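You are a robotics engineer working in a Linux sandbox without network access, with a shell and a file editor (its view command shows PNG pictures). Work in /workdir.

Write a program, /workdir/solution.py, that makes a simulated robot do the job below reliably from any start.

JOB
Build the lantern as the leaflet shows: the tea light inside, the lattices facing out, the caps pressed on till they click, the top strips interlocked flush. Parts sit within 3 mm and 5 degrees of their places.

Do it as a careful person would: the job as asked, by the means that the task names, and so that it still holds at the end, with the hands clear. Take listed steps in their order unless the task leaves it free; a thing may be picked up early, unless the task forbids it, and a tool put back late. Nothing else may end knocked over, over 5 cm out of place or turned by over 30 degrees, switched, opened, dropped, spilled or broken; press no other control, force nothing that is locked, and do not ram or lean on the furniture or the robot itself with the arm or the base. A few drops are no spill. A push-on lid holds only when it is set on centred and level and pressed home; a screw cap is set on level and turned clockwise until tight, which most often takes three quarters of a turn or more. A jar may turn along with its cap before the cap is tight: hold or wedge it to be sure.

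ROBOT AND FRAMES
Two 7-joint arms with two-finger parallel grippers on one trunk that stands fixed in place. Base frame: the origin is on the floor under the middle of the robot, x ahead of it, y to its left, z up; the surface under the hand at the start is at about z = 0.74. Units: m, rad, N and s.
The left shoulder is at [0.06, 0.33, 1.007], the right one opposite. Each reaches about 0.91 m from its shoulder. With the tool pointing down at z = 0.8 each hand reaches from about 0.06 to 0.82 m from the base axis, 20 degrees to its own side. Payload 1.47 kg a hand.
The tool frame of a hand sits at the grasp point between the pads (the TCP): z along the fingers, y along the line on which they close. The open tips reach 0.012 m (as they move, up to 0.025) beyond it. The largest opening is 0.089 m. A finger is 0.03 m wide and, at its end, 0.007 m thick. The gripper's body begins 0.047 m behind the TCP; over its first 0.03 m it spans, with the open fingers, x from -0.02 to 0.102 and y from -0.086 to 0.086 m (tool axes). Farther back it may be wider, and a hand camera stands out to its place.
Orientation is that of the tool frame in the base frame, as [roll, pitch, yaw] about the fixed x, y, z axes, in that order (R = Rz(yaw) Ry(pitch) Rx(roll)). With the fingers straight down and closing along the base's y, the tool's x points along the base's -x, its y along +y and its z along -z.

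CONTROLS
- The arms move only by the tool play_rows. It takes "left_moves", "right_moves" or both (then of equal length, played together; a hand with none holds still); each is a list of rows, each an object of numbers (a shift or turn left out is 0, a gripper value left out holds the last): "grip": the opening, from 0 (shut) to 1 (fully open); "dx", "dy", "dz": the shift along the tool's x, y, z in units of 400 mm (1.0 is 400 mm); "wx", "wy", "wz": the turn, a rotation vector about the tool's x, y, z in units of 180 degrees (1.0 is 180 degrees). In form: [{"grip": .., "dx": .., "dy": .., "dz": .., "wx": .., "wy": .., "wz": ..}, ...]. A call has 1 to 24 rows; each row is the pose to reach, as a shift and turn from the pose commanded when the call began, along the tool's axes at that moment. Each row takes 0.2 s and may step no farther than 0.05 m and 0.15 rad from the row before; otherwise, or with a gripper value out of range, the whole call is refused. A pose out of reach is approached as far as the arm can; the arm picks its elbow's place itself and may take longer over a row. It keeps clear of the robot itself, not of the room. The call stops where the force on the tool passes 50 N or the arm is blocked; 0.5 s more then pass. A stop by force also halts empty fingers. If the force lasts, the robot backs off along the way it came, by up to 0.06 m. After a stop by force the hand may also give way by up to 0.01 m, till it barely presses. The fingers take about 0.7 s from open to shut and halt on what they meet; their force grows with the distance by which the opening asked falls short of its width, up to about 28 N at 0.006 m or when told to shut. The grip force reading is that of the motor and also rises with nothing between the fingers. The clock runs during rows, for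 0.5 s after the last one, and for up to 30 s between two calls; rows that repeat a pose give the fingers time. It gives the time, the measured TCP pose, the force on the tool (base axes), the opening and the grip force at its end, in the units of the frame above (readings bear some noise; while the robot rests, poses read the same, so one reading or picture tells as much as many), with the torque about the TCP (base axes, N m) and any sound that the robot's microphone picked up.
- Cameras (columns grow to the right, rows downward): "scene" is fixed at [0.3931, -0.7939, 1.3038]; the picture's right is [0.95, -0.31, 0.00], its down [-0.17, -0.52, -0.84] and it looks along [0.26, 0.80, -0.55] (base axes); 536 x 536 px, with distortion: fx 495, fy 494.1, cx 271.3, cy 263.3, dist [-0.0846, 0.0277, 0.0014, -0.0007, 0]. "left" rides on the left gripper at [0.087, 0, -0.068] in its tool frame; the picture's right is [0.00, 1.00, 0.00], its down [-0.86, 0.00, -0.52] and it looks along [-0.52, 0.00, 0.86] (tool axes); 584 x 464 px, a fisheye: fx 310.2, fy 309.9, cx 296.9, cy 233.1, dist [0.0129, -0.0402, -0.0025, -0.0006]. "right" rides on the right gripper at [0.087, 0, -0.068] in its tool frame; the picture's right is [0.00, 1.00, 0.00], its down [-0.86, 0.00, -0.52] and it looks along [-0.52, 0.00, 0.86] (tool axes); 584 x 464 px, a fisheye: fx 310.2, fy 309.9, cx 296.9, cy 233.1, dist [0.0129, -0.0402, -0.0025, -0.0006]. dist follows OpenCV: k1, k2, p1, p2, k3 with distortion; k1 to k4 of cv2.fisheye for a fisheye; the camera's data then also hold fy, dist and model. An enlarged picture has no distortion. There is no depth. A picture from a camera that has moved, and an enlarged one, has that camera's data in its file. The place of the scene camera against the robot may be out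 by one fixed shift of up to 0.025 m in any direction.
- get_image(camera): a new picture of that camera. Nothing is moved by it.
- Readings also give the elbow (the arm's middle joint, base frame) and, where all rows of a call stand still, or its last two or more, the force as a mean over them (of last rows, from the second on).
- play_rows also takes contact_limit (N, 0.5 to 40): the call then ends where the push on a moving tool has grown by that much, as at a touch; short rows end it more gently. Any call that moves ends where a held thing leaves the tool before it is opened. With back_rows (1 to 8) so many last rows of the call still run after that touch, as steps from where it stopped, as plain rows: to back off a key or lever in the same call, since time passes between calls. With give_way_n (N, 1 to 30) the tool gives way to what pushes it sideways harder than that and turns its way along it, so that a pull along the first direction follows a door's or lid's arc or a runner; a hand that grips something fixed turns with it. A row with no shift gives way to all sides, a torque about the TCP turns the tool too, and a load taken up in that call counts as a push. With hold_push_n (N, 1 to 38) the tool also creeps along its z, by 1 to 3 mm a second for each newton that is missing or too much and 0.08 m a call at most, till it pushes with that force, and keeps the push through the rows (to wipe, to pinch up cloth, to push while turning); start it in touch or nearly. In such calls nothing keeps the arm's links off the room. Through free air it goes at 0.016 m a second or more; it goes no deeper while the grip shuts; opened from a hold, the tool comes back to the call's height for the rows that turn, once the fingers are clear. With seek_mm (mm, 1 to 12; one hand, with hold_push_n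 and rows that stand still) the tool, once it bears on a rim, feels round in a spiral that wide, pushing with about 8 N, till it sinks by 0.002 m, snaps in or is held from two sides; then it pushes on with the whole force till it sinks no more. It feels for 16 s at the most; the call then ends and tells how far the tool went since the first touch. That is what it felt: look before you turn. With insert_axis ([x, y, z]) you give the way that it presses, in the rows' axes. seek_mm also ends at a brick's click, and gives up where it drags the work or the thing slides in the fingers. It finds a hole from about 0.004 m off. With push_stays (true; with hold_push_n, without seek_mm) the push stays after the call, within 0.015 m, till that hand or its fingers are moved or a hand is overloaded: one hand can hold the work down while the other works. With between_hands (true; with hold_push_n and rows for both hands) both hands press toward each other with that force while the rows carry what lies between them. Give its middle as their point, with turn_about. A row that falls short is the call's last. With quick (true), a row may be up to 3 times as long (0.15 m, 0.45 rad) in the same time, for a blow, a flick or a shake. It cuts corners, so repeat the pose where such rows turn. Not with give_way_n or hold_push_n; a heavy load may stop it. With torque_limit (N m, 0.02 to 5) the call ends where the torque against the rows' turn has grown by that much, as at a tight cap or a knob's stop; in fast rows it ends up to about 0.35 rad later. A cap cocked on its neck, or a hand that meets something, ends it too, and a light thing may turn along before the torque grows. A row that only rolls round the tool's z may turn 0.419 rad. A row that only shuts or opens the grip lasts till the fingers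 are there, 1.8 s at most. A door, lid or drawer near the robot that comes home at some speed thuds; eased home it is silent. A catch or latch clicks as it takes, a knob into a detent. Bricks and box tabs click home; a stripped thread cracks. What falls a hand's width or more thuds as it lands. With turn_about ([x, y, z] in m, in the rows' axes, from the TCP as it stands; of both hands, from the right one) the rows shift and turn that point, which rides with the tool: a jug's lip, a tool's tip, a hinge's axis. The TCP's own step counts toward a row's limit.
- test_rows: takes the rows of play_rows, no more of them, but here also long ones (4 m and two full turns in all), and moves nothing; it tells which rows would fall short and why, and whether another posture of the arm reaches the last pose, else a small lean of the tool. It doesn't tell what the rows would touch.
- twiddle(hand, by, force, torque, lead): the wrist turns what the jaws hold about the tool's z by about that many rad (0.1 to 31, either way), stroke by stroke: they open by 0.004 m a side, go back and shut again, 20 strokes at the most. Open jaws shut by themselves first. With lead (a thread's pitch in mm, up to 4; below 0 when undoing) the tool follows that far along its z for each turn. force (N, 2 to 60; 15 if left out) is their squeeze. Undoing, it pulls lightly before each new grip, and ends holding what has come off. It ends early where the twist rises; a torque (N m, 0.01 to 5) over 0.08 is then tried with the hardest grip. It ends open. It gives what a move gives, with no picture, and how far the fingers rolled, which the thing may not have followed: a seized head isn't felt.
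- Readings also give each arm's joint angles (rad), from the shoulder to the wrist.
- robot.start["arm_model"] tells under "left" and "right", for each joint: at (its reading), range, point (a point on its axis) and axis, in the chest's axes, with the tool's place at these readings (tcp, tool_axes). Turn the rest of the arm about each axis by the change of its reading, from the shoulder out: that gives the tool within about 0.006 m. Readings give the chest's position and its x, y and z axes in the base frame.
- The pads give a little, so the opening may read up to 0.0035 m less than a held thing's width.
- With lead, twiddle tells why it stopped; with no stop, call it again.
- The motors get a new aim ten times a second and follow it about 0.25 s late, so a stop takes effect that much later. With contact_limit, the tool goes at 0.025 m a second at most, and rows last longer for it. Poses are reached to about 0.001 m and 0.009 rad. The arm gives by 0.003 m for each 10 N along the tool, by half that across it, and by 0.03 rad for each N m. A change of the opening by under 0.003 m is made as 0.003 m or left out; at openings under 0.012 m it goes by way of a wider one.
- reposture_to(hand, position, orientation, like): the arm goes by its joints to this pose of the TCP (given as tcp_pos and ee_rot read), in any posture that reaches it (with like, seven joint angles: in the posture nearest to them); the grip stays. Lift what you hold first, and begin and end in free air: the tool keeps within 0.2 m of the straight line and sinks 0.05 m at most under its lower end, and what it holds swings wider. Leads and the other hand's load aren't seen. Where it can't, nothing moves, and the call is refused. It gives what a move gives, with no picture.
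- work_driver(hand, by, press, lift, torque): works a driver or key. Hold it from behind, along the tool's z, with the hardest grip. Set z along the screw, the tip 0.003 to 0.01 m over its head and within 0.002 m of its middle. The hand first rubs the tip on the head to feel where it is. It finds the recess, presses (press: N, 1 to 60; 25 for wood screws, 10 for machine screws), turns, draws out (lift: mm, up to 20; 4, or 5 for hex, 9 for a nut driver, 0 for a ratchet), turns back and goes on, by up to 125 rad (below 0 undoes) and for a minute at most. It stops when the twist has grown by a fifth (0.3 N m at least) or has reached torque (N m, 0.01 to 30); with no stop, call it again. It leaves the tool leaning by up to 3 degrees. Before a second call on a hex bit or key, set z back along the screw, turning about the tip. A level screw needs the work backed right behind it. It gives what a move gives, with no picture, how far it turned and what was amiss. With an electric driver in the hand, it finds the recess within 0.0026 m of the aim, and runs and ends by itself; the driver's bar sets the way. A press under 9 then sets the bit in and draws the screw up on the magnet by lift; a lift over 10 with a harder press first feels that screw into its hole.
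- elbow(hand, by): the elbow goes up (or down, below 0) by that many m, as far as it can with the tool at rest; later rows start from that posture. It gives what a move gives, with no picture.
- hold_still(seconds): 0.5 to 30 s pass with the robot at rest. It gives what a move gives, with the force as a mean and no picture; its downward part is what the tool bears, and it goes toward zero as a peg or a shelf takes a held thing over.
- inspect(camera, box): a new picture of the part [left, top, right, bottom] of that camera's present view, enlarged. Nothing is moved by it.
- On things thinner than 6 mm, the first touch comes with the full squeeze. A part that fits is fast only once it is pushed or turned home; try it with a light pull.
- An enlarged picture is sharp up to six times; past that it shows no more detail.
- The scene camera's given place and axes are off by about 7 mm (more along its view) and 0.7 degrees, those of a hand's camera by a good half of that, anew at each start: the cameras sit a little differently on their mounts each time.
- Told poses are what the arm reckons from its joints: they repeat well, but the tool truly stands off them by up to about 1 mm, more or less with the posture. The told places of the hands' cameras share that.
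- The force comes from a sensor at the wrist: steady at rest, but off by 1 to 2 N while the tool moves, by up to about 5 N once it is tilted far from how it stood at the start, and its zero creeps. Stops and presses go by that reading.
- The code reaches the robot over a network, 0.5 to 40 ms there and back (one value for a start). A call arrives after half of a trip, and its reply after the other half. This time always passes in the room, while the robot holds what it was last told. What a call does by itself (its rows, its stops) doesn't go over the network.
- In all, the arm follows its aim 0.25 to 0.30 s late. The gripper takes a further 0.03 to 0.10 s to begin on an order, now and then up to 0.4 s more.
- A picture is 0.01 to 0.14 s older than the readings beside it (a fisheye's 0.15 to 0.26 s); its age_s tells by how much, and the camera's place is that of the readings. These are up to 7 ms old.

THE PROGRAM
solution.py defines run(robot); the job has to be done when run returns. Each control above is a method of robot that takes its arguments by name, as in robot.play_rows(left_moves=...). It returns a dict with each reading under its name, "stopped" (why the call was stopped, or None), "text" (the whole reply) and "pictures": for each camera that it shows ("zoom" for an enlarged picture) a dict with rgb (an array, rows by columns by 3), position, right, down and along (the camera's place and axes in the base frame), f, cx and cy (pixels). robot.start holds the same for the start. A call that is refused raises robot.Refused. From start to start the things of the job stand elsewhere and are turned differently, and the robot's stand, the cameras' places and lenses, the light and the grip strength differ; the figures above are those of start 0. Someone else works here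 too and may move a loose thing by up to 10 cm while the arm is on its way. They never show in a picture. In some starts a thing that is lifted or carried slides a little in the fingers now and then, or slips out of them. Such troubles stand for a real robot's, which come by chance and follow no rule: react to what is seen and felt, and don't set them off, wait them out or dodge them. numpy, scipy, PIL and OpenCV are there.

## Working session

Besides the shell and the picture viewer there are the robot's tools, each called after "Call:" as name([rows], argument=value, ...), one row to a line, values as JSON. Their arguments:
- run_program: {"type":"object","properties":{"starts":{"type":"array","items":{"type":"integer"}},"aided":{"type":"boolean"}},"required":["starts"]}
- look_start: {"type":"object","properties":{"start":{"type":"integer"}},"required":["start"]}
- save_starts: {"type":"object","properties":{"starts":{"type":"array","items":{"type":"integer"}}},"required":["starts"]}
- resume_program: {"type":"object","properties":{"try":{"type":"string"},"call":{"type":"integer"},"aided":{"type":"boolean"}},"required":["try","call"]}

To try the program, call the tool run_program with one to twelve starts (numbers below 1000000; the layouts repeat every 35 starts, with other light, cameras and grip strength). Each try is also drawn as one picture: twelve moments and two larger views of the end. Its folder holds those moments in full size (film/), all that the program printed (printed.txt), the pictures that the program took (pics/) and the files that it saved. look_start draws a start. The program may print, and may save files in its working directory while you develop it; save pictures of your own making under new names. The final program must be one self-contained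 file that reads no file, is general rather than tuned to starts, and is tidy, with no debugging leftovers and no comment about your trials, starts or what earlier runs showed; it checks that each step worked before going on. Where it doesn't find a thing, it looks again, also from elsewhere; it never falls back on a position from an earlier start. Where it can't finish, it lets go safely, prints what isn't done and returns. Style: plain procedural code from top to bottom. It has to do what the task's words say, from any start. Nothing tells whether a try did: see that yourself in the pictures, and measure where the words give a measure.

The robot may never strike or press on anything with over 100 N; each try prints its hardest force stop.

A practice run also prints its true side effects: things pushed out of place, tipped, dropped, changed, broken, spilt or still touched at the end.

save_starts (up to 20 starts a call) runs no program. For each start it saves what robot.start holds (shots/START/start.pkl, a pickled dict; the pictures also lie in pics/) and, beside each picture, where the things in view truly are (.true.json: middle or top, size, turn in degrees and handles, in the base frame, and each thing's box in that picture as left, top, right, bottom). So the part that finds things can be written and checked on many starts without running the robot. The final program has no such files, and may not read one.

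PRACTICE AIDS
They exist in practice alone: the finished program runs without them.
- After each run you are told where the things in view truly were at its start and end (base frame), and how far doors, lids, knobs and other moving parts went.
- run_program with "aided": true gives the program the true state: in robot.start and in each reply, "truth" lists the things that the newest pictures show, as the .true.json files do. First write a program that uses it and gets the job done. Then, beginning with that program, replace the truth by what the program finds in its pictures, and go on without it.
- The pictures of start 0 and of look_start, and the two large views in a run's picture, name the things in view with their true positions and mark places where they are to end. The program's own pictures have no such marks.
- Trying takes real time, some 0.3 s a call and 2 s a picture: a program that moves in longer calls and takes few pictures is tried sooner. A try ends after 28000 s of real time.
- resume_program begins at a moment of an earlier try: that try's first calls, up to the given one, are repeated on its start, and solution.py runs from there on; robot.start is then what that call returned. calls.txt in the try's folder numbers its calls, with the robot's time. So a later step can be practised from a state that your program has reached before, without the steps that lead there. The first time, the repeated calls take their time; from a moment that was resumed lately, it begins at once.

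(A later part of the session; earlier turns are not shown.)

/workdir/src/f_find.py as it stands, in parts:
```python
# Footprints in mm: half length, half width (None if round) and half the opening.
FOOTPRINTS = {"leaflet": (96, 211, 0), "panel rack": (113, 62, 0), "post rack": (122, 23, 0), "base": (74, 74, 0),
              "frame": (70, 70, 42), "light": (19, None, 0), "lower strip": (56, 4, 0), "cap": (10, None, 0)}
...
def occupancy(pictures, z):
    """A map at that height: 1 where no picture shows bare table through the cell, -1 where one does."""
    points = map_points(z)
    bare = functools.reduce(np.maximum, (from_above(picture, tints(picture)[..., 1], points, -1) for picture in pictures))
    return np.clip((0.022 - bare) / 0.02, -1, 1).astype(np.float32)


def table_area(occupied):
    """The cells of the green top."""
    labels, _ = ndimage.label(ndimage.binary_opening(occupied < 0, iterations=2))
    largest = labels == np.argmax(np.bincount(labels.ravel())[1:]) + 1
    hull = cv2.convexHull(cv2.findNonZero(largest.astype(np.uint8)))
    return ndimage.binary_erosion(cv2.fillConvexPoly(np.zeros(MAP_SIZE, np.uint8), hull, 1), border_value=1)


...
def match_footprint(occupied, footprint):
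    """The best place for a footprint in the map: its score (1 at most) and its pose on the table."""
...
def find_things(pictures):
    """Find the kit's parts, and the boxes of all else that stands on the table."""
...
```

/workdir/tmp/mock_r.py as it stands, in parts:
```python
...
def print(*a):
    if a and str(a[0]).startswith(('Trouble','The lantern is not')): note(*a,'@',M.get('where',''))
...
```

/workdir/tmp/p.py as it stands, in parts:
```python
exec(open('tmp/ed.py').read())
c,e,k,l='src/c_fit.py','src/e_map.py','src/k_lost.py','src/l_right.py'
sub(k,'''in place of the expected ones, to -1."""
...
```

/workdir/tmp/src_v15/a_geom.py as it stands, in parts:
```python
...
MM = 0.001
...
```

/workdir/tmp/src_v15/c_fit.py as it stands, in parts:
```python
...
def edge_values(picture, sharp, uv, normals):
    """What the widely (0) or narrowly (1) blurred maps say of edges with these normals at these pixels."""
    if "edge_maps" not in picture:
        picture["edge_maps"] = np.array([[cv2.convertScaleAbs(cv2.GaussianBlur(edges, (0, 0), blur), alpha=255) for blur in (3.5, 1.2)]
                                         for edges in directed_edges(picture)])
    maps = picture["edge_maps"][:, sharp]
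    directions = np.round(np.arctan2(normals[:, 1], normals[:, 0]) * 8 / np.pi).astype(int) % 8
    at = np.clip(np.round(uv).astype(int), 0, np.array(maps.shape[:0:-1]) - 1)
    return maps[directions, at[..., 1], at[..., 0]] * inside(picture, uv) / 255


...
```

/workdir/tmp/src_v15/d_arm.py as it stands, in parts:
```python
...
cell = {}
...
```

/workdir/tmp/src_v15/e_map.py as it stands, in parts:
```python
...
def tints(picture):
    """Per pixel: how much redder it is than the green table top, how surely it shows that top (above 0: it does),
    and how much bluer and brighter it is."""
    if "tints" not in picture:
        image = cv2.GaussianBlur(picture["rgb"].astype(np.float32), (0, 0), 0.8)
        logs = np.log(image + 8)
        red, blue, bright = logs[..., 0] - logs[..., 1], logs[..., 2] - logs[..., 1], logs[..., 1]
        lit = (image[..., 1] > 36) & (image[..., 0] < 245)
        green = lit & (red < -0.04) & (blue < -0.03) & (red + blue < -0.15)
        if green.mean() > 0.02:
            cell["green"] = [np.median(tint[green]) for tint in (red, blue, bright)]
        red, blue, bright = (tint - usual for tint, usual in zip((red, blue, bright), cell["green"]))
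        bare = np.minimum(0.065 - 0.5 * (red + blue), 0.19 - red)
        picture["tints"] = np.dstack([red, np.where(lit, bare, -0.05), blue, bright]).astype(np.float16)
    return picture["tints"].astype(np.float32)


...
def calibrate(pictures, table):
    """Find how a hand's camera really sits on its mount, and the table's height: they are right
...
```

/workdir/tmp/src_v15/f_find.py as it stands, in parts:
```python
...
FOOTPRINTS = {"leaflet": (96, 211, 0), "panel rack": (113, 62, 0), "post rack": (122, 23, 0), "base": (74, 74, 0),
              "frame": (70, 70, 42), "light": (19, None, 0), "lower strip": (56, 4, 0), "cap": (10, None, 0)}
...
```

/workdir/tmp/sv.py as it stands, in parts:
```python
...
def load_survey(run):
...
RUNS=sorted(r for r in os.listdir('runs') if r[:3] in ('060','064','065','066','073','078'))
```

```bash
cd /workdir && python - <<'E'
p='src/e_map.py'; s=open(p).read()
old='''        green = lit & (red < -0.04) & (blue < -0.03) & (red + blue < -0.15)
        if green.mean() > 0.02:
            cell["green"] = [np.median(tint[green]) for tint in (red, blue, bright)]
'''
new='''        warmth = 0.0
        for _ in range(3):  # The camera's colour cast makes the green warmer or cooler.
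            green = lit & (red + blue < -0.15) & (abs(red - blue - warmth) < 0.22)
            if green.mean() > 0.02:
                cell["green"] = [np.median(tint[green]) for tint in (red, blue, bright)]
                warmth = cell["green"][0] - cell["green"][1]
'''
assert old in s
open(p,'w').write(s.replace(old,new))
E
cat > tmp/t89.py <<'E'
exec(open('tmp/sv.py').read())
OLD={}
for _f in sorted(glob.glob('tmp/src_v15/*.py')): exec(compile(open(_f).read(),_f,'exec'),OLD)
k=int(sys.argv[1])
for run in (sys.argv[2:] or RUNS[::-1][k::2]):
    pictures=load_survey(run)
    for p in pictures: p.pop('tints',None)
    OLD['cell'].update(cell)
    old_pics=[dict(p) for p in pictures]
    dg=[]
    for p,q in zip(pictures,old_pics):
        tints(p); OLD['tints'](q); dg.append(np.array(cell['green'])-OLD['cell']['green'])
    a,fa=OLD['find_things'](old_pics); b,fb=find_things(pictures)
    worst=max(min([np.linalg.norm(x['pose'][:2,3]-y['pose'][:2,3]) for y in a if y['kind']==x['kind']] or [9]) for x in b)
    print(run,len(a),len(b),len(fa),len(fb),'worst %.1f mm'%(worst*1000),'dgreen',abs(np.array(dg)).max(axis=0),flush=True)
E
export OMP_NUM_THREADS=1 OPENBLAS_NUM_THREADS=1
(timeout 575 python tmp/t89.py 0 > tmp/a.txt 2>&1 & timeout 575 python tmp/t89.py 1 > tmp/b.txt 2>&1; wait); cat tmp/a.txt tmp/b.txt | sort | cut -c1-120
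```

```text
065_start945001 19 19 8 8 worst 0.0 mm dgreen [0.    0.    0.001]
065_start945006 19 19 8 8 worst 0.0 mm dgreen [0.001 0.    0.001]
065_start945008 19 19 7 7 worst 0.0 mm dgreen [0. 0. 0.]
065_start945009 19 19 8 8 worst 0.0 mm dgreen [0. 0. 0.]
065_start945010 19 19 9 9 worst 0.0 mm dgreen [0.    0.    0.001]
065_start945012 19 19 9 9 worst 2.0 mm dgreen [0.006 0.01  0.032]
065_start945015 19 19 7 7 worst 0.0 mm dgreen [0.001 0.    0.001]
065_start945016 19 19 9 9 worst 0.0 mm dgreen [0.001 0.    0.001]
065_start945017 19 19 9 9 worst 0.0 mm dgreen [0.001 0.001 0.002]
065_start945020 19 19 8 8 worst 0.0 mm dgreen [0.001 0.    0.002]
065_start945021 19 19 8 8 worst 0.0 mm dgreen [0.001 0.    0.001]
066_start945001 19 19 8 8 worst 0.0 mm dgreen [0.    0.    0.001]
066_start980001 19 19 8 8 worst 0.0 mm dgreen [0.001 0.    0.001]
066_start980003 19 19 7 7 worst 0.0 mm dgreen [0.    0.    0.001]
066_start980018 19 19 9 9 worst 0.0 mm dgreen [0.001 0.001 0.002]
066_start980023 19 19 8 8 worst 0.0 mm dgreen [0. 0. 0.]
066_start980024 19 19 9 9 worst 0.0 mm dgreen [0.002 0.001 0.002]
066_start980025 19 19 9 9 worst 0.0 mm dgreen [0.001 0.    0.001]
066_start980026 19 19 8 8 worst 0.0 mm dgreen [0.    0.    0.001]
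066_start980028 19 19 7 7 worst 0.0 mm dgreen [0.001 0.    0.002]
066_start980031 19 19 8 8 worst 0.0 mm dgreen [0.001 0.    0.001]
066_start980032 19 19 9 9 worst 0.0 mm dgreen [0. 0. 0.]
066_start980034 19 19 8 8 worst 0.0 mm dgreen [0.001 0.    0.001]
073_start17502 19 19 9 9 worst 0.0 mm dgreen [0.001 0.    0.001]
073_start17504 19 19 8 8 worst 0.0 mm dgreen [0.001 0.    0.   ]
073_start17505 19 19 9 9 worst 0.0 mm dgreen [0.001 0.    0.001]
073_start17511 19 19 8 8 worst 0.0 mm dgreen [0.001 0.    0.001]
073_start17513 19 19 9 9 worst 0.0 mm dgreen [0. 0. 0.]
073_start17516 19 19 9 9 worst 0.0 mm dgreen [0.001 0.    0.001]
073_start17521 19 19 8 8 worst 2.0 mm dgreen [0.002 0.001 0.004]
073_start17523 19 19 8 8 worst 0.0 mm dgreen [0.001 0.    0.001]
073_start17525 19 19 8 8 worst 0.0 mm dgreen [0.001 0.    0.001]
073_start17526 19 19 8 8 worst 0.0 mm dgreen [0.001 0.    0.001]
073_start17531 19 19 9 9 worst 0.0 mm dgreen [0.001 0.    0.002]
073_start17534 19 19 8 8 worst 2.0 mm dgreen [0.122 0.102 0.267]
078_start52500 19 19 8 8 worst 0.0 mm dgreen [0.001 0.    0.002]
078_start52501 19 19 8 8 worst 0.0 mm dgreen [0. 0. 0.]
078_start52503 19 19 7 7 worst 0.0 mm dgreen [0.001 0.    0.002]
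078_start52506 19 19 8 8 worst 511.8 mm dgreen [0.032 0.002 0.045]
078_start52507 19 19 9 9 worst 0.0 mm dgreen [0.001 0.    0.001]
078_start52508 19 19 7 7 worst 0.0 mm dgreen [0.    0.    0.001]
078_start52509 19 19 8 8 worst 0.0 mm dgreen [0.001 0.    0.002]
078_start52510 19 19 8 8 worst 0.0 mm dgreen [0.001 0.    0.003]
078_start52512 19 19 9 9 worst 0.0 mm dgreen [0.001 0.    0.002]
078_start52514 19 19 8 8 worst 0.0 mm dgreen [0.001 0.    0.001]
078_start52515 19 19 7 7 worst 0.0 mm dgreen [0.001 0.    0.001]
078_start52517 19 19 9 9 worst 0.0 mm dgreen [0.002 0.001 0.003]
```

```bash
cd /workdir && cat > tmp/t90.py <<'E'
exec(open('tmp/sv.py').read())
run=sys.argv[1]
base=load_survey(run); ref,_=find_things(base); table=cell['table']
for gains in [(1,1,1),(1.2,1,0.85),(0.85,1,1.17),(0.65,0.65,0.65),(1.3,1.3,1.3),(1.05,0.98,1.05)]:
    cell.update(green=(-0.2,-0.1,4.8))
    pics=[{k:v for k,v in p.items() if k not in('tints','edge_maps')} for p in base]
    for p in pics: p['rgb']=np.clip(p['rgb']*np.array(gains),0,255).astype(np.uint8)
    try:
        tb=[calibrate(own,0.74)[1] for own in (pics[:8],pics[8:])]; cell['table']=np.mean(tb)
        occ=occupancy(pics,cell['table']+7*MM); occ*=table_area(occ)
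        b,fb=find_things(pics)
        worst=max(min([np.linalg.norm(x['pose'][:2,3]-y['pose'][:2,3]) for y in ref if y['kind']==x['kind']] or [9]) for x in b)
        print(run,gains,np.array(tb),len(b),len(fb),'worst %.1f'%(worst*1000),'pa %.2f fr %.2f'%(match_footprint(occ,FOOTPRINTS['panel rack'])[0],match_footprint(occ,FOOTPRINTS['frame'])[0]),np.array(cell['green']),flush=True)
    except Exception as e: print(run,gains,'EXC',repr(e)[:80],flush=True)
E
export OMP_NUM_THREADS=1 OPENBLAS_NUM_THREADS=1
(timeout 575 python tmp/t90.py 073_start17534 > tmp/a.txt 2>&1 & timeout 575 python tmp/t90.py 065_start945012 > tmp/b.txt 2>&1; wait); cat tmp/a.txt tmp/b.txt
```

```text
073_start17534 (1, 1, 1) [0.74  0.742] 19 8 worst 0.0 pa 0.86 fr 0.83 [-0.    -0.211  4.646]
src/e_map.py:73: RuntimeWarning: invalid value encountered in scalar divide
  variance = 10 * blur ** 2 * (errors ** 2).sum() / weights.sum()
073_start17534 (1.2, 1, 0.85) EXC ValueError('attempt to get argmax of an empty sequence')
073_start17534 (0.85, 1, 1.17) [0.74  0.742] 19 8 worst 0.0 pa 0.89 fr 0.85 [-0.154 -0.073  4.645]
073_start17534 (0.65, 0.65, 0.65) [0.74  0.742] 19 8 worst 2.0 pa 0.76 fr 0.76 [-0.    -0.202  4.251]
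073_start17534 (1.3, 1.3, 1.3) [0.74  0.742] 19 8 worst 0.0 pa 0.86 fr 0.83 [-0.    -0.216  4.885]
073_start17534 (1.05, 0.98, 1.05) [0.74  0.743] 14 8 worst 4.5 pa 0.60 fr 0.40 [-0.101 -0.059  4.861]
065_start945012 (1, 1, 1) [0.74 0.74] 19 9 worst 0.0 pa 0.87 fr 0.79 [-0.182 -0.026  4.855]
065_start945012 (1.2, 1, 0.85) [0.74  0.741] 19 9 worst 4.5 pa 0.87 fr 0.80 [-0.017 -0.182  4.856]
065_start945012 (0.85, 1, 1.17) [0.74 0.74] 19 9 worst 2.0 pa 0.68 fr 0.49 [-0.342  0.056  4.887]
065_start945012 (0.65, 0.65, 0.65) [0.74 0.74] 19 9 worst 2.0 pa 0.87 fr 0.77 [-0.177 -0.025  4.455]
065_start945012 (1.3, 1.3, 1.3) [0.74 0.74] 19 9 worst 0.0 pa 0.87 fr 0.79 [-0.186 -0.027  5.1  ]
065_start945012 (1.05, 0.98, 1.05) [0.74 0.74] 14 10 worst 2.8 pa 0.61 fr 0.39 [-0.182  0.018  4.641]
```

```bash
cd /workdir && cat > tmp/t91.py <<'E'
import glob,numpy as np,cv2
from PIL import Image
rows={}
for f in sorted(glob.glob('runs/*/pics/000_left.png')+glob.glob('runs/*/pics/000_right.png')+glob.glob('shots/*/pics/000_left.png')+glob.glob('shots/*/pics/000_right.png')):
    key=(f.split('/')[1].split('start')[-1],f[-8:-4])
    if key in rows: continue
    im=cv2.GaussianBlur(np.array(Image.open(f).convert('RGB')).astype(np.float32),(0,0),0.8)[::2,::2]; L=np.log(im+8)
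    red,blue=L[...,0]-L[...,1],L[...,2]-L[...,1]; lit=(im[...,1]>36)&(im[...,0]<245); w=0; out=None
    for _ in range(5):
        g=lit&(red+blue<-0.13)&(abs(red-blue-w)<0.25)
        if g.mean()>0.01: out=(np.median(red[g]),np.median(blue[g]),np.median(L[...,1][g]),g.mean()); w=out[0]-out[1]
    rows[key]=out
print(len(rows),'none:',[k for k,v in rows.items() if v is None])
K=[k for k,v in rows.items() if v]; A=np.array([rows[k] for k in K])
for name,x in (('warmth',A[:,0]-A[:,1]),('sum',A[:,0]+A[:,1]),('bright',A[:,2]),('share',A[:,3])):
    o=np.argsort(x); print(name,np.percentile(x,[1,5,50,95,99]).round(2),[(K[i][0],round(float(x[i]),2)) for i in o[:5]],[(K[i][0],round(float(x[i]),2)) for i in o[-8:]])
E
python tmp/t91.py
```

```text
572 none: []
warmth [-0.15 -0.1  -0.03  0.06  0.11] [('21', -0.19), ('980003', -0.17), ('6', -0.16), ('945012', -0.16), ('17516', -0.15)] [('293', 0.11), ('26', 0.11), ('59', 0.12), ('50', 0.12), ('10', 0.14), ('52506', 0.17), ('142', 0.17), ('17534', 0.21)]
sum [-0.32 -0.31 -0.28 -0.25 -0.24] [('128', -0.32), ('945006', -0.32), ('213', -0.32), ('431', -0.32), ('225', -0.32)] [('322', -0.24), ('26', -0.24), ('980034', -0.24), ('14', -0.24), ('178', -0.23), ('945012', -0.23), ('17534', -0.23), ('52506', -0.23)]
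bright [4.59 4.65 4.79 4.92 5.01] [('156', 4.5), ('17531', 4.51), ('9', 4.55), ('106', 4.55), ('910004', 4.58)] [('17505', 5.0), ('980031', 5.01), ('266', 5.01), ('213', 5.02), ('52500', 5.02), ('980025', 5.05), ('128', 5.06), ('178', 5.28)]
share [0.17 0.26 0.36 0.51 0.55] [('340', 0.12), ('23', 0.13), ('93', 0.14), ('111', 0.14), ('52506', 0.15)] [('50', 0.55), ('56', 0.55), ('435', 0.56), ('434', 0.56), ('105013', 0.57), ('70000', 0.57), ('770010', 0.58), ('128', 0.64)]
```

```bash
cd /workdir && sed -n 62,155p src/f_find.py && cp -r src tmp/src_v16 && python tmp/final.py && cp solution.py tmp/final_079.py && timeout 300 python tmp/mock.py src 0 2 | tail -3 | cut -c1-150
```

```text
        scores = cv2.filter2D(occupied, -1, (solid / solid.sum() - rim / rim.sum()) / 2, borderType=cv2.BORDER_CONSTANT)
        at = np.unravel_index(np.argmax(scores), scores.shape)
        return scores[at], yaw, at

    score, yaw, at = best_at(0.0)
    if footprint[1] is not None:
        score, yaw, at = max(best_at(a) for a in np.arange(0, period, 3 * DEG))
        score, yaw, at = max(best_at(yaw + a * DEG) for a in (-1.5, -0.75, 0, 0.75, 1.5))
    return score, level(*(MAP_CORNER + np.array(at) * MAP_STEP), cell["table"], wrap(yaw, period))


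def strike_out(occupied, name, T):
    occupied[footprint_cells(FOOTPRINTS[name], T, 4) & (occupied > -0.5)] = 0


def take_footprint(occupied, name, least):
    """Find one such thing in the map and strike it out there. Returns its pose, or None."""
    score, T = match_footprint(occupied, FOOTPRINTS[name])
    if score < least:
        return None
    strike_out(occupied, name, T)
    return T


def parts_at(name, T):
    """The kit's parts that go with a footprint at T: the thing itself, or what a rack holds."""
    if name not in RACKS:
        return [dict(kind=name, pose=T)]
    kind, pitch, height, yaw = RACKS[name]
    return [dict(kind=kind, pose=T @ level((k - 1.5) * pitch * MM, 0, height * MM, yaw)) for k in range(4)]


def edges_shown(parts, pictures):
    """The share of the parts' edges that the nearest pictures show."""
    matches = [fit_shape(picture, SHAPES[part["kind"]], part["pose"], (2, 2, 0.5, 0.2, 0.2, 1.5),
                         picture["screens"] + [B for other in parts if other is not part for B in solid(other)], search=False)[1]
               for part in parts for picture in showing(part, pictures)[:3]]
    return np.mean(matches or [0])


def take_own(occupied, name, pictures):
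    """Like take_footprint(); but as other things may have much the same footprint, the parts' edges decide."""
    rest = occupied.copy()
    places = [T for T in (take_footprint(rest, name, 0.45) for _ in range(3)) if T is not None]
    matches = [edges_shown(parts_at(name, T), pictures) for T in places]
    if max(matches, default=0) < 0.62:
        return None
    strike_out(occupied, name, places[np.argmax(matches)])
    return places[np.argmax(matches)]


def take_strangers(occupied, pictures):
    """Boxes round the broad things that are left in the map, as high as the pictures allow them to be."""
    labels, count = ndimage.label(ndimage.binary_opening(occupied > 0, np.ones((11, 11))))
    boxes = []
    for cells in (labels == k + 1 for k in range(count)):
        if cells.sum() * (MAP_STEP / MM) ** 2 < 2500:
            continue
        cells = ndimage.binary_dilation(cells, np.ones((3, 3)), iterations=15, mask=occupied > 0)
        points, height = map_points(cell["table"])[cells][::7], 0.02
        while height < 0.3 and np.mean(np.max([from_above(picture, tints(picture)[..., 1], (points + UP * height)[None], -1)
                                               for picture in pictures], axis=0) < 0.02) > 0.04:
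            height += 0.02
        middle, size, angle = cv2.minAreaRect(points[:, :2].astype(np.float32))
        boxes.append((level(*middle, cell["table"] + height / 2, angle * DEG), np.r_[np.array(size) / 2 + 0.01, height / 2]))
        occupied[ndimage.binary_dilation(cells, iterations=2)] = 0
    return boxes


def leaflet_boxes(T):
    """The leaflet leans back from the front edge of its footprint."""
    sheet = T @ pose((-0.095, 0, 0), turn((0, 30 * DEG, 0)))
    return placed(sheet, [box(0, 60, -212, 212, 0, 300)]) + placed(T, [box(-20, 97, -212, 212, 0, 120)])


def find_things(pictures):
    """Find the kit's parts, and the boxes of all else that stands on the table."""
    occupied = occupancy(pictures, cell["table"] + 7 * MM)
    note_table(table_area(occupied))
    occupied *= cell["area"]
    leaflet = take_footprint(occupied, "leaflet", 0.55)
    cell["leaflet"] = [] if leaflet is None else leaflet_boxes(leaflet)
    racks, parts = [], []
    for name in ("panel rack", "base", "frame", "post rack"):
        T = take_own(occupied, name, pictures)
        if T is not None:
            length, width, _ = FOOTPRINTS[name]
            racks += placed(T, [box(-length, length, -width, width, 0, 17)]) * (name in RACKS)
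            parts += parts_at(name, T)
    fixtures = take_strangers(occupied, pictures) + cell["leaflet"] + racks
    for kind, count in (("light", 1), ("lower strip", 4), ("cap", 4)):
        parts += [dict(kind=kind, pose=T) for T in (take_footprint(occupied, kind, 0.62) for _ in range(count)) if T is not None]
    return parts, fixtures
2579 lines; longest 169
0 L0 ok rows 1996 calls 255 cpu 4 | 
1 L1 ok rows 2286 calls 276 cpu 6 | moved light [0.475 0.235] [0.45  0.194] | Trouble: the light is not where it was @ base
```

Call:
run_program(starts=[52506,52518,52519,52520,52522,52524,52527,52528,52529,52530,52532,52533])

```text
start 52506: the program ran to its end; ended at 851 s after 479 calls; force stops 0; side effects: none; picture: runs/079_start52506/film.png
truly, at the start (base frame, m): lantern base middle [0.679, 0.144, 0.751], turned -81.0 degrees; battery tea light middle [0.504, -0.125, 0.76], turned 76.0 degrees; grooved post middle [0.57, -0.02, 0.826], turned -180.0 degrees; lattice panel middle [0.58, 0.33, 0.806], turned -90.0 degrees; notched strip middle [0.606, -0.173, 0.748], turned 112.0 degrees; grooved post middle [0.635, -0.02, 0.826], turned 90.0 degrees; lattice panel middle [0.64, 0.33, 0.806], turned -90.0 degrees; notched strip middle [0.541, 0.174, 0.748], turned 66.0 degrees; grooved post middle [0.7, -0.02, 0.826], turned 90.0 degrees; lattice panel middle [0.7, 0.33, 0.806], turned -90.0 degrees; notched strip middle [0.679, -0.135, 0.748], turned -83.0 degrees; grooved post middle [0.765, -0.02, 0.826], turned -180.0 degrees; lattice panel middle [0.76, 0.33, 0.806], turned -90.0 degrees; notched strip middle [0.834, -0.075, 0.748], turned -77.0 degrees; lantern top frame middle [0.761, 0.523, 0.747], turned -32.0 degrees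; cherry cap middle [0.545, -0.188, 0.749], turned 175.0 degrees
truly, at the end (base frame, m): lantern base middle [0.559, 0.104, 0.751], turned -91.0 degrees; battery tea light middle [0.559, 0.105, 0.776], turned 46.0 degrees; grooved post middle [0.615, 0.159, 0.83], turned 180.0 degrees; lattice panel middle [0.615, 0.103, 0.824], turned 89.0 degrees; notched strip middle [0.539, 0.104, 0.901], turned -90.0 degrees; grooved post middle [0.504, 0.05, 0.83], turned -1.0 degrees; lattice panel middle [0.559, 0.049, 0.824], turned 0.0 degrees; notched strip middle [0.581, 0.104, 0.901], turned 90.0 degrees; grooved post middle [0.614, 0.049, 0.83], turned 89.0 degrees; lattice panel middle [0.504, 0.104, 0.824], turned -91.0 degrees; notched strip middle [0.56, 0.083, 0.901], turned -1.0 degrees; grooved post middle [0.505, 0.16, 0.83], turned -91.0 degrees; lattice panel middle [0.56, 0.159, 0.824], turned 180.0 degrees; notched strip middle [0.56, 0.125, 0.901], turned 180.0 degrees; lantern top frame middle [0.56, 0.104, 0.894], turned -90.0 degrees; cherry cap middle [0.615, 0.159, 0.911], turned 141.0 degrees
The lantern is built.

start 52518: the program ran to its end; ended at 946 s after 503 calls; force stops 0; side effects: none; picture: runs/079_start52518/film.png
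truly, at the start (base frame, m): lantern base middle [0.72, 0.215, 0.751], turned 97.0 degrees; battery tea light middle [0.449, -0.186, 0.76], turned 134.0 degrees; grooved post middle [0.52, 0.03, 0.826], turned 180.0 degrees; lattice panel middle [0.53, 0.38, 0.806], turned -90.0 degrees; notched strip middle [0.506, 0.196, 0.748], turned 78.0 degrees; grooved post middle [0.585, 0.03, 0.826], turned 90.0 degrees; lattice panel middle [0.59, 0.38, 0.806], turned -90.0 degrees; notched strip middle [0.465, -0.079, 0.748], turned 25.0 degrees; grooved post middle [0.65, 0.03, 0.826], turned 90.0 degrees; lattice panel middle [0.65, 0.38, 0.806], turned -90.0 degrees; notched strip middle [0.569, -0.142, 0.748], turned -87.0 degrees; grooved post middle [0.715, 0.03, 0.826], turned 180.0 degrees; lattice panel middle [0.71, 0.38, 0.806], turned -90.0 degrees; notched strip middle [0.666, -0.118, 0.748], turned -108.0 degrees; lantern top frame middle [0.539, 0.561, 0.747], turned -104.0 degrees; cherry cap middle [0.59, -0.283, 0.749], turned -106.0 degrees
truly, at the end (base frame, m): lantern base middle [0.511, 0.155, 0.751], turned 85.0 degrees; battery tea light middle [0.511, 0.156, 0.776], turned 98.0 degrees; grooved post middle [0.461, 0.215, 0.83], turned -95.0 degrees; lattice panel middle [0.516, 0.21, 0.824], turned 175.0 degrees; notched strip middle [0.509, 0.135, 0.901], turned -5.0 degrees; grooved post middle [0.571, 0.205, 0.83], turned 175.0 degrees; lattice panel middle [0.506, 0.101, 0.824], turned -5.0 degrees; notched strip middle [0.513, 0.176, 0.901], turned -6.0 degrees; grooved post middle [0.451, 0.105, 0.83], turned -5.0 degrees; lattice panel middle [0.456, 0.161, 0.824], turned -95.0 degrees; notched strip middle [0.532, 0.153, 0.901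], turned -96.0 degrees; grooved post middle [0.56, 0.095, 0.83], turned 84.0 degrees; lattice panel middle [0.565, 0.15, 0.824], turned 84.0 degrees; notched strip middle [0.49, 0.157, 0.901], turned -96.0 degrees; lantern top frame middle [0.511, 0.155, 0.894], turned 85.0 degrees; cherry cap middle [0.451, 0.105, 0.911], turned -145.0 degrees
Trouble: the frame is not in the fingers
The lantern is built.

start 52519: the program ran to its end; ended at 885 s after 482 calls; force stops 0; side effects: none; picture: runs/079_start52519/film.png
truly, at the start (base frame, m): lantern base middle [0.563, 0.086, 0.751], turned -81.0 degrees; battery tea light middle [0.735, 0.239, 0.76], turned -144.0 degrees; grooved post middle [0.47, -0.07, 0.826], turned -180.0 degrees; lattice panel middle [0.48, 0.28, 0.806], turned -90.0 degrees; notched strip middle [0.464, -0.303, 0.748], turned 19.0 degrees; grooved post middle [0.535, -0.07, 0.826], turned 90.0 degrees; lattice panel middle [0.54, 0.28, 0.806], turned -90.0 degrees; notched strip middle [0.696, 0.066, 0.748], turned 121.0 degrees; grooved post middle [0.6, -0.07, 0.826], turned 90.0 degrees; lattice panel middle [0.6, 0.28, 0.806], turned -90.0 degrees; notched strip middle [0.558, -0.206, 0.748], turned -92.0 degrees; grooved post middle [0.665, -0.07, 0.826], turned -180.0 degrees; lattice panel middle [0.66, 0.28, 0.806], turned -90.0 degrees; notched strip middle [0.739, -0.14, 0.748], turned -83.0 degrees; lantern top frame middle [0.473, 0.46, 0.747], turned 146.0 degrees; cherry cap middle [0.84, -0.241, 0.749], turned 121.0 degrees
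truly, at the end (base frame, m): lantern base middle [0.553, 0.078, 0.751], turned -80.0 degrees; battery tea light middle [0.553, 0.077, 0.776], turned -36.0 degrees; grooved post middle [0.598, 0.142, 0.83], turned -170.0 degrees; lattice panel middle [0.608, 0.087, 0.824], turned 100.0 degrees; notched strip middle [0.558, 0.057, 0.901], turned 11.0 degrees; grooved post middle [0.618, 0.034, 0.83], turned 101.0 degrees; lattice panel middle [0.564, 0.023, 0.824], turned 10.0 degrees; notched strip middle [0.55, 0.098, 0.901], turned -169.0 degrees; grooved post middle [0.509, 0.014, 0.83], turned 10.0 degrees; lattice panel middle [0.543, 0.132, 0.824], turned -170.0 degrees; notched strip middle [0.575, 0.081, 0.901], turned -80.0 degrees; grooved post middle [0.489, 0.122, 0.83], turned -80.0 degrees; lattice panel middle [0.499, 0.067, 0.824], turned -80.0 degrees; notched strip middle [0.533, 0.074, 0.901], turned 101.0 degrees; lantern top frame middle [0.554, 0.078, 0.894], turned -169.0 degrees; cherry cap middle [0.509, 0.014, 0.911], turned -140.0 degrees
Trouble: the light is not in the fingers
The lantern is built.

start 52520: the program ran to its end; ended at 799 s after 458 calls; force stops 0; side effects: none; picture: runs/079_start52520/film.png
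truly, at the start (base frame, m): 
truly, at the end (base frame, m): lantern base middle [0.499, 0.162, 0.751], turned -21.0 degrees; battery tea light middle [0.499, 0.162, 0.776], turned -137.0 degrees; grooved post middle [0.468, 0.233, 0.83], turned -111.0 degrees; lattice panel middle [0.519, 0.213, 0.824], turned 159.0 degrees; notched strip middle [0.492, 0.143, 0.901], turned 159.0 degrees; grooved post middle [0.531, 0.091, 0.83], turned 69.0 degrees; lattice panel middle [0.48, 0.11, 0.824], turned -21.0 degrees; notched strip middle [0.507, 0.182, 0.901], turned -21.0 degrees; grooved post middle [0.428, 0.13, 0.83], turned -21.0 degrees; lattice panel middle [0.551, 0.142, 0.824], turned 69.0 degrees; notched strip middle [0.48, 0.169, 0.901], turned -111.0 degrees; grooved post middle [0.57, 0.194, 0.83], turned 160.0 degrees; lattice panel middle [0.448, 0.181, 0.824], turned -111.0 degrees; notched strip middle [0.52, 0.155, 0.901], turned 69.0 degrees; lantern top frame middle [0.5, 0.162, 0.894], turned -111.0 degrees; cherry cap middle [0.428, 0.13, 0.911], turned 152.0 degrees
The lantern is built.

start 52522: the program ran to its end; ended at 851 s after 463 calls; force stops 0; side effects: none; picture: runs/079_start52522/film.png
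truly, at the start (base frame, m): lantern base middle [0.699, 0.078, 0.751], turned -79.0 degrees; battery tea light middle [0.463, 0.26, 0.76], turned 122.0 degrees; grooved post middle [0.52, -0.07, 0.826], turned -180.0 degrees; lattice panel middle [0.53, 0.28, 0.806], turned -90.0 degrees; notched strip middle [0.534, 0.17, 0.748], turned 2.0 degrees; grooved post middle [0.585, -0.07, 0.826], turned 90.0 degrees; lattice panel middle [0.59, 0.28, 0.806], turned -90.0 degrees; notched strip middle [0.483, -0.004, 0.748], turned -1.0 degrees; grooved post middle [0.65, -0.07, 0.826], turned 90.0 degrees; lattice panel middle [0.65, 0.28, 0.806], turned -90.0 degrees; notched strip middle [0.569, -0.23, 0.748], turned -90.0 degrees; grooved post middle [0.715, -0.07, 0.826], turned -180.0 degrees; lattice panel middle [0.71, 0.28, 0.806], turned -90.0 degrees; notched strip middle [0.657, -0.234, 0.748], turned -89.0 degrees; lantern top frame middle [0.703, 0.457, 0.747], turned 49.0 degrees; cherry cap middle [0.584, 0.051, 0.749], turned -162.0 degrees
truly, at the end (base frame, m): lantern base middle [0.559, 0.065, 0.751], turned -71.0 degrees; battery tea light middle [0.559, 0.066, 0.776], turned 171.0 degrees; grooved post middle [0.594, 0.135, 0.83], turned -161.0 degrees; lattice panel middle [0.611, 0.083, 0.824], turned 109.0 degrees; notched strip middle [0.553, 0.085, 0.901], turned 19.0 degrees; grooved post middle [0.63, 0.031, 0.83], turned 109.0 degrees; lattice panel middle [0.578, 0.013, 0.824], turned 19.0 degrees; notched strip middle [0.567, 0.045, 0.901], turned 19.0 degrees; grooved post middle [0.526, -0.005, 0.83], turned 19.0 degrees; lattice panel middle [0.542, 0.118, 0.824], turned -161.0 degrees; notched strip middle [0.58, 0.072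, 0.901], turned -71.0 degrees; grooved post middle [0.49, 0.099, 0.83], turned -71.0 degrees; lattice panel middle [0.508, 0.047, 0.824], turned -71.0 degrees; notched strip middle [0.541, 0.058, 0.901], turned -71.0 degrees; lantern top frame middle [0.56, 0.065, 0.894], turned 19.0 degrees; cherry cap middle [0.594, 0.135, 0.911], turned -173.0 degrees
The lantern is built.

start 52524: the program ran to its end; ended at 739 s after 436 calls; force stops 0; side effects: none; picture: runs/079_start52524/film.png
truly, at the start (base frame, m): 
truly, at the end (base frame, m): lantern base middle [0.463, 0.207, 0.751], turned 91.0 degrees; battery tea light middle [0.463, 0.208, 0.776], turned -74.0 degrees; grooved post middle [0.406, 0.261, 0.83], turned -89.0 degrees; lattice panel middle [0.408, 0.206, 0.824], turned -89.0 degrees; notched strip middle [0.484, 0.208, 0.901], turned -88.0 degrees; grooved post middle [0.409, 0.151, 0.83], turned 1.0 degrees; lattice panel middle [0.465, 0.152, 0.824], turned 1.0 degrees; notched strip middle [0.442, 0.207, 0.901], turned -88.0 degrees; grooved post middle [0.517, 0.264, 0.83], turned -179.0 degrees; lattice panel middle [0.518, 0.209, 0.824], turned 91.0 degrees; notched strip middle [0.462, 0.228, 0.901], turned 2.0 degrees; grooved post middle [0.519, 0.154, 0.83], turned 91.0 degrees; lattice panel middle [0.462, 0.262, 0.824], turned -178.0 degrees; notched strip middle [0.464, 0.186, 0.901], turned 1.0 degrees; lantern top frame middle [0.463, 0.207, 0.894], turned -89.0 degrees; cherry cap middle [0.406, 0.261, 0.911], turned 106.0 degrees
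The lantern is built.

start 52527: the program ran to its end; ended at 1192 s after 583 calls; force stops 0; side effects: none; picture: runs/079_start52527/film.png
truly, at the start (base frame, m): lantern base middle [0.48, 0.221, 0.751], turned -177.0 degrees; battery tea light middle [0.666, 0.249, 0.76], turned 154.0 degrees; grooved post middle [0.47, 0.03, 0.826], turned 180.0 degrees; lattice panel middle [0.48, 0.38, 0.806], turned -90.0 degrees; notched strip middle [0.494, 0.095, 0.748], turned -179.0 degrees; grooved post middle [0.535, 0.03, 0.826], turned 90.0 degrees; lattice panel middle [0.54, 0.38, 0.806], turned -90.0 degrees; notched strip middle [0.776, -0.199, 0.748], turned -29.0 degrees; grooved post middle [0.6, 0.03, 0.826], turned 90.0 degrees; lattice panel middle [0.6, 0.38, 0.806], turned -90.0 degrees; notched strip middle [0.603, -0.066, 0.748], turned -97.0 degrees; grooved post middle [0.665, 0.03, 0.826], turned 180.0 degrees; lattice panel middle [0.66, 0.38, 0.806], turned -90.0 degrees; notched strip middle [0.526, -0.064, 0.748], turned -56.0 degrees; lantern top frame middle [0.623, 0.562, 0.747], turned 70.0 degrees; cherry cap middle [0.798, -0.29, 0.749], turned 121.0 degrees
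truly, at the end (base frame, m): lantern base middle [0.449, 0.173, 0.751], turned -180.0 degrees; battery tea light middle [0.45, 0.173, 0.776], turned 124.0 degrees; grooved post middle [0.395, 0.118, 0.83], turned 0.0 degrees; lattice panel middle [0.505, 0.173, 0.824], turned 90.0 degrees; notched strip middle [0.471, 0.173, 0.901], turned -90.0 degrees; grooved post middle [0.504, 0.229, 0.83], turned -180.0 degrees; lattice panel middle [0.45, 0.229, 0.824], turned -180.0 degrees; notched strip middle [0.429, 0.173, 0.901], turned 90.0 degrees; grooved post middle [0.505, 0.118, 0.83], turned 90.0 degrees; lattice panel middle [0.45, 0.118, 0.824], turned 0.0 degrees; notched strip middle [0.45, 0.152, 0.901], turned 0.0 degrees; grooved post middle [0.394, 0.228, 0.83], turned -90.0 degrees; lattice panel middle [0.394, 0.173, 0.824], turned -90.0 degrees; notched strip middle [0.45, 0.195, 0.901], turned 0.0 degrees; lantern top frame middle [0.45, 0.173, 0.894], turned 0.0 degrees; cherry cap middle [0.395, 0.118, 0.911], turned -119.0 degrees
Trouble: the post is not in the fingers
The lantern is built.

start 52528: the program ran to its end; ended at 864 s after 472 calls; force stops 0; side effects: none; picture: runs/079_start52528/film.png
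truly, at the start (base frame, m): 
truly, at the end (base frame, m): lantern base middle [0.529, 0.078, 0.751], turned -115.0 degrees; battery tea light middle [0.53, 0.079, 0.776], turned 132.0 degrees; grooved post middle [0.503, 0.151, 0.83], turned -115.0 degrees; lattice panel middle [0.579, 0.055, 0.824], turned 65.0 degrees; notched strip middle [0.51, 0.087, 0.901], turned -115.0 degrees; grooved post middle [0.603, 0.105, 0.83], turned 154.0 degrees; lattice panel middle [0.553, 0.128, 0.824], turned 155.0 degrees; notched strip middle [0.549, 0.07, 0.901], turned 65.0 degrees; grooved post middle [0.556, 0.005, 0.83], turned 65.0 degrees; lattice panel middle [0.507, 0.028, 0.824], turned -25.0 degrees; notched strip middle [0.538, 0.098, 0.901], turned -25.0 degrees; grooved post middle [0.457, 0.051, 0.83], turned -25.0 degrees; lattice panel middle [0.48, 0.102, 0.824], turned -115.0 degrees; notched strip middle [0.521, 0.06, 0.901], turned 155.0 degrees; lantern top frame middle [0.53, 0.078, 0.894], turned 65.0 degrees; cherry cap middle [0.556, 0.005, 0.911], turned -117.0 degrees
The lantern is built.

start 52529: the program ran to its end; ended at 768 s after 431 calls; force stops 0; side effects: none; picture: runs/079_start52529/film.png
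truly, at the start (base frame, m): lantern base middle [0.644, 0.083, 0.751], turned 158.0 degrees; battery tea light middle [0.377, -0.094, 0.76], turned -170.0 degrees; grooved post middle [0.47, -0.07, 0.826], turned -180.0 degrees; lattice panel middle [0.48, 0.28, 0.806], turned -90.0 degrees; notched strip middle [0.516, -0.291, 0.748], turned -84.0 degrees; grooved post middle [0.535, -0.07, 0.826], turned 90.0 degrees; lattice panel middle [0.54, 0.28, 0.806], turned -90.0 degrees; notched strip middle [0.789, -0.194, 0.748], turned 115.0 degrees; grooved post middle [0.6, -0.07, 0.826], turned 90.0 degrees; lattice panel middle [0.6, 0.28, 0.806], turned -90.0 degrees; notched strip middle [0.57, -0.183, 0.748], turned -83.0 degrees; grooved post middle [0.665, -0.07, 0.826], turned -180.0 degrees; lattice panel middle [0.66, 0.28, 0.806], turned -90.0 degrees; notched strip middle [0.643, -0.184, 0.748], turned -67.0 degrees; lantern top frame middle [0.573, 0.478, 0.747], turned -91.0 degrees; cherry cap middle [0.408, -0.409, 0.749], turned -58.0 degrees
truly, at the end (base frame, m): lantern base middle [0.553, 0.072, 0.751], turned 157.0 degrees; battery tea light middle [0.554, 0.072, 0.776], turned 137.0 degrees; grooved post middle [0.525, 0.145, 0.83], turned -113.0 degrees; lattice panel middle [0.603, 0.05, 0.824], turned 66.0 degrees; notched strip middle [0.545, 0.053, 0.901], turned -24.0 degrees; grooved post middle [0.625, 0.101, 0.83], turned 158.0 degrees; lattice panel middle [0.575, 0.122, 0.824], turned 157.0 degrees; notched strip middle [0.562, 0.091, 0.901], turned 157.0 degrees; grooved post middle [0.582, 0.0, 0.83], turned 67.0 degrees; lattice panel middle [0.531, 0.022, 0.824], turned -24.0 degrees; notched strip middle [0.573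, 0.064, 0.901], turned 67.0 degrees; grooved post middle [0.481, 0.044, 0.83], turned -24.0 degrees; lattice panel middle [0.502, 0.094, 0.824], turned -114.0 degrees; notched strip middle [0.534, 0.081, 0.901], turned 67.0 degrees; lantern top frame middle [0.554, 0.072, 0.894], turned 157.0 degrees; cherry cap middle [0.582, 0.0, 0.911], turned -20.0 degrees
The lantern is built.

start 52530: the program ran to its end; ended at 949 s after 515 calls; force stops 0; side effects: none; picture: runs/079_start52530/film.png
truly, at the start (base frame, m): lantern base middle [0.675, 0.038, 0.751], turned -24.0 degrees; battery tea light middle [0.487, 0.087, 0.76], turned -47.0 degrees; grooved post middle [0.52, -0.12, 0.826], turned -180.0 degrees; lattice panel middle [0.53, 0.23, 0.806], turned -90.0 degrees; notched strip middle [0.428, -0.09, 0.748], turned 66.0 degrees; grooved post middle [0.585, -0.12, 0.826], turned 90.0 degrees; lattice panel middle [0.59, 0.23, 0.806], turned -90.0 degrees; notched strip middle [0.498, -0.314, 0.748], turned -176.0 degrees; grooved post middle [0.65, -0.12, 0.826], turned 90.0 degrees; lattice panel middle [0.65, 0.23, 0.806], turned -90.0 degrees; notched strip middle [0.617, -0.218, 0.748], turned -89.0 degrees; grooved post middle [0.715, -0.12, 0.826], turned -180.0 degrees; lattice panel middle [0.71, 0.23, 0.806], turned -90.0 degrees; notched strip middle [0.807, -0.227, 0.748], turned -57.0 degrees; lantern top frame middle [0.535, 0.405, 0.747], turned -90.0 degrees; cherry cap middle [0.808, -0.318, 0.749], turned -152.0 degrees
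truly, at the end (base frame, m): lantern base middle [0.547, 0.043, 0.751], turned -22.0 degrees; battery tea light middle [0.547, 0.043, 0.776], turned -100.0 degrees; grooved post middle [0.619, 0.073, 0.83], turned 157.0 degrees; lattice panel middle [0.598, 0.022, 0.824], turned 68.0 degrees; notched strip middle [0.555, 0.063, 0.901], turned 158.0 degrees; grooved post middle [0.475, 0.012, 0.83], turned -22.0 degrees; lattice panel middle [0.568, 0.093, 0.824], turned 158.0 degrees; notched strip middle [0.539, 0.024, 0.901], turned 158.0 degrees; grooved post middle [0.577, -0.029, 0.83], turned 68.0 degrees; lattice panel middle [0.526, -0.009, 0.824], turned -22.0 degrees; notched strip middle [0.527, 0.051, 0.901], turned -112.0 degrees; grooved post middle [0.517, 0.114, 0.83], turned -112.0 degrees; lattice panel middle [0.496, 0.063, 0.824], turned -112.0 degrees; notched strip middle [0.567, 0.035, 0.901], turned -112.0 degrees; lantern top frame middle [0.547, 0.043, 0.894], turned -112.0 degrees; cherry cap middle [0.475, 0.012, 0.911], turned -172.0 degrees
Trouble: the panel is not in the fingers
The lantern is built.

start 52532: the program ran to its end; ended at 939 s after 499 calls; force stops 0; side effects: none; picture: runs/079_start52532/film.png
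truly, at the start (base frame, m): 
truly, at the end (base frame, m): lantern base middle [0.553, 0.077, 0.751], turned 171.0 degrees; battery tea light middle [0.553, 0.077, 0.776], turned -22.0 degrees; grooved post middle [0.599, 0.014, 0.83], turned 81.0 degrees; lattice panel middle [0.608, 0.068, 0.824], turned 81.0 degrees; notched strip middle [0.533, 0.08, 0.901], turned -99.0 degrees; grooved post middle [0.617, 0.122, 0.83], turned 171.0 degrees; lattice panel middle [0.545, 0.022, 0.824], turned -9.0 degrees; notched strip middle [0.574, 0.073, 0.901], turned -99.0 degrees; grooved post middle [0.49, 0.031, 0.83], turned -9.0 degrees; lattice panel middle [0.563, 0.131, 0.824], turned 171.0 degrees; notched strip middle [0.551, 0.055, 0.901], turned 171.0 degrees; grooved post middle [0.508, 0.14, 0.83], turned -99.0 degrees; lattice panel middle [0.499, 0.085, 0.824], turned -99.0 degrees; notched strip middle [0.557, 0.097, 0.901], turned 171.0 degrees; lantern top frame middle [0.554, 0.076, 0.894], turned -9.0 degrees; cherry cap middle [0.599, 0.014, 0.911], turned 157.0 degrees
Trouble: the light is not where it was
The lantern is built.

start 52533: the program ran to its end; ended at 745 s after 431 calls; force stops 0; side effects: none; picture: runs/079_start52533/film.png
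truly, at the start (base frame, m): lantern base middle [0.518, 0.192, 0.751], turned 125.0 degrees; battery tea light middle [0.355, 0.493, 0.76], turned 13.0 degrees; grooved post middle [0.42, 0.03, 0.826], turned -180.0 degrees; lattice panel middle [0.43, 0.38, 0.806], turned -90.0 degrees; notched strip middle [0.722, -0.072, 0.748], turned 49.0 degrees; grooved post middle [0.485, 0.03, 0.826], turned 90.0 degrees; lattice panel middle [0.49, 0.38, 0.806], turned -90.0 degrees; notched strip middle [0.408, -0.184, 0.748], turned -169.0 degrees; grooved post middle [0.55, 0.03, 0.826], turned 90.0 degrees; lattice panel middle [0.55, 0.38, 0.806], turned -90.0 degrees; notched strip middle [0.473, -0.07, 0.748], turned -96.0 degrees; grooved post middle [0.615, 0.03, 0.826], turned -180.0 degrees; lattice panel middle [0.61, 0.38, 0.806], turned -90.0 degrees; notched strip middle [0.56, -0.075, 0.748], turned -61.0 degrees; lantern top frame middle [0.604, 0.558, 0.747], turned -112.0 degrees; cherry cap middle [0.387, -0.047, 0.749], turned 163.0 degrees
truly, at the end (base frame, m): lantern base middle [0.438, 0.18, 0.751], turned 125.0 degrees; battery tea light middle [0.438, 0.181, 0.776], turned -11.0 degrees; grooved post middle [0.452, 0.257, 0.83], turned -145.0 degrees; lattice panel middle [0.484, 0.211, 0.824], turned 125.0 degrees; notched strip middle [0.45, 0.163, 0.901], turned 35.0 degrees; grooved post middle [0.362, 0.194, 0.83], turned -55.0 degrees; lattice panel middle [0.407, 0.226, 0.824], turned -145.0 degrees; notched strip middle [0.427, 0.197, 0.901], turned -145.0 degrees; grooved post middle [0.425, 0.103, 0.83], turned 35.0 degrees; lattice panel middle [0.47, 0.135, 0.824], turned 35.0 degrees; notched strip middle [0.456, 0.192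, 0.901], turned -55.0 degrees; grooved post middle [0.515, 0.167, 0.83], turned 126.0 degrees; lattice panel middle [0.394, 0.148, 0.824], turned -55.0 degrees; notched strip middle [0.421, 0.168, 0.901], turned -55.0 degrees; lantern top frame middle [0.439, 0.18, 0.894], turned -145.0 degrees; cherry cap middle [0.452, 0.257, 0.911], turned 168.0 degrees
The lantern is built.
```

```bash
cd /workdir && cmp solution.py tmp/final_079.py && python - <<'E'
from PIL import Image, ImageDraw
import glob
runs=sorted(glob.glob('runs/079_start*'))
out=Image.new('RGB',(1800,1200))
for k,r in enumerate(runs):
    f=sorted(glob.glob(r+'/pics/*.png'),key=lambda p:int(p.split('/')[-1].split('_')[0]))[-1]
    i=Image.open(f).convert('RGB'); i.thumbnail((450,400)); ImageDraw.Draw(i).text((4,4),r[-5:],fill=(255,255,0)); out.paste(i,((k%4)*450,(k//4)*400))
out.save('tmp/v.png')
out=Image.new('RGB',(1800,1440))
for k,s in enumerate((52518,52519,52527,52530)):
    r='runs/079_start%d'%s
    P=sorted(glob.glob(r+'/pics/*.png'),key=lambda p:int(p.split('/')[-1].split('_')[0]))
    full=['zoom' not in p for p in P]
    n=next(j for j in range(22,len(P)-16) if all(full[j:j+16]) and 'right' in P[j] and 'right' in P[j+7] and 'left' in P[j+8])
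    for c,p in enumerate([P[n-1],P[n+11],P[n+16],P[n+17]]):
        i=Image.open(p).convert('RGB'); i.thumbnail((450,360)); ImageDraw.Draw(i).text((4,4),'%d %s'%(s,p.split('/')[-1]),fill=(255,255,0)); out.paste(i,(c*450,k*360))
out.save('tmp/m.png')
E
```

```text
(no output)
```

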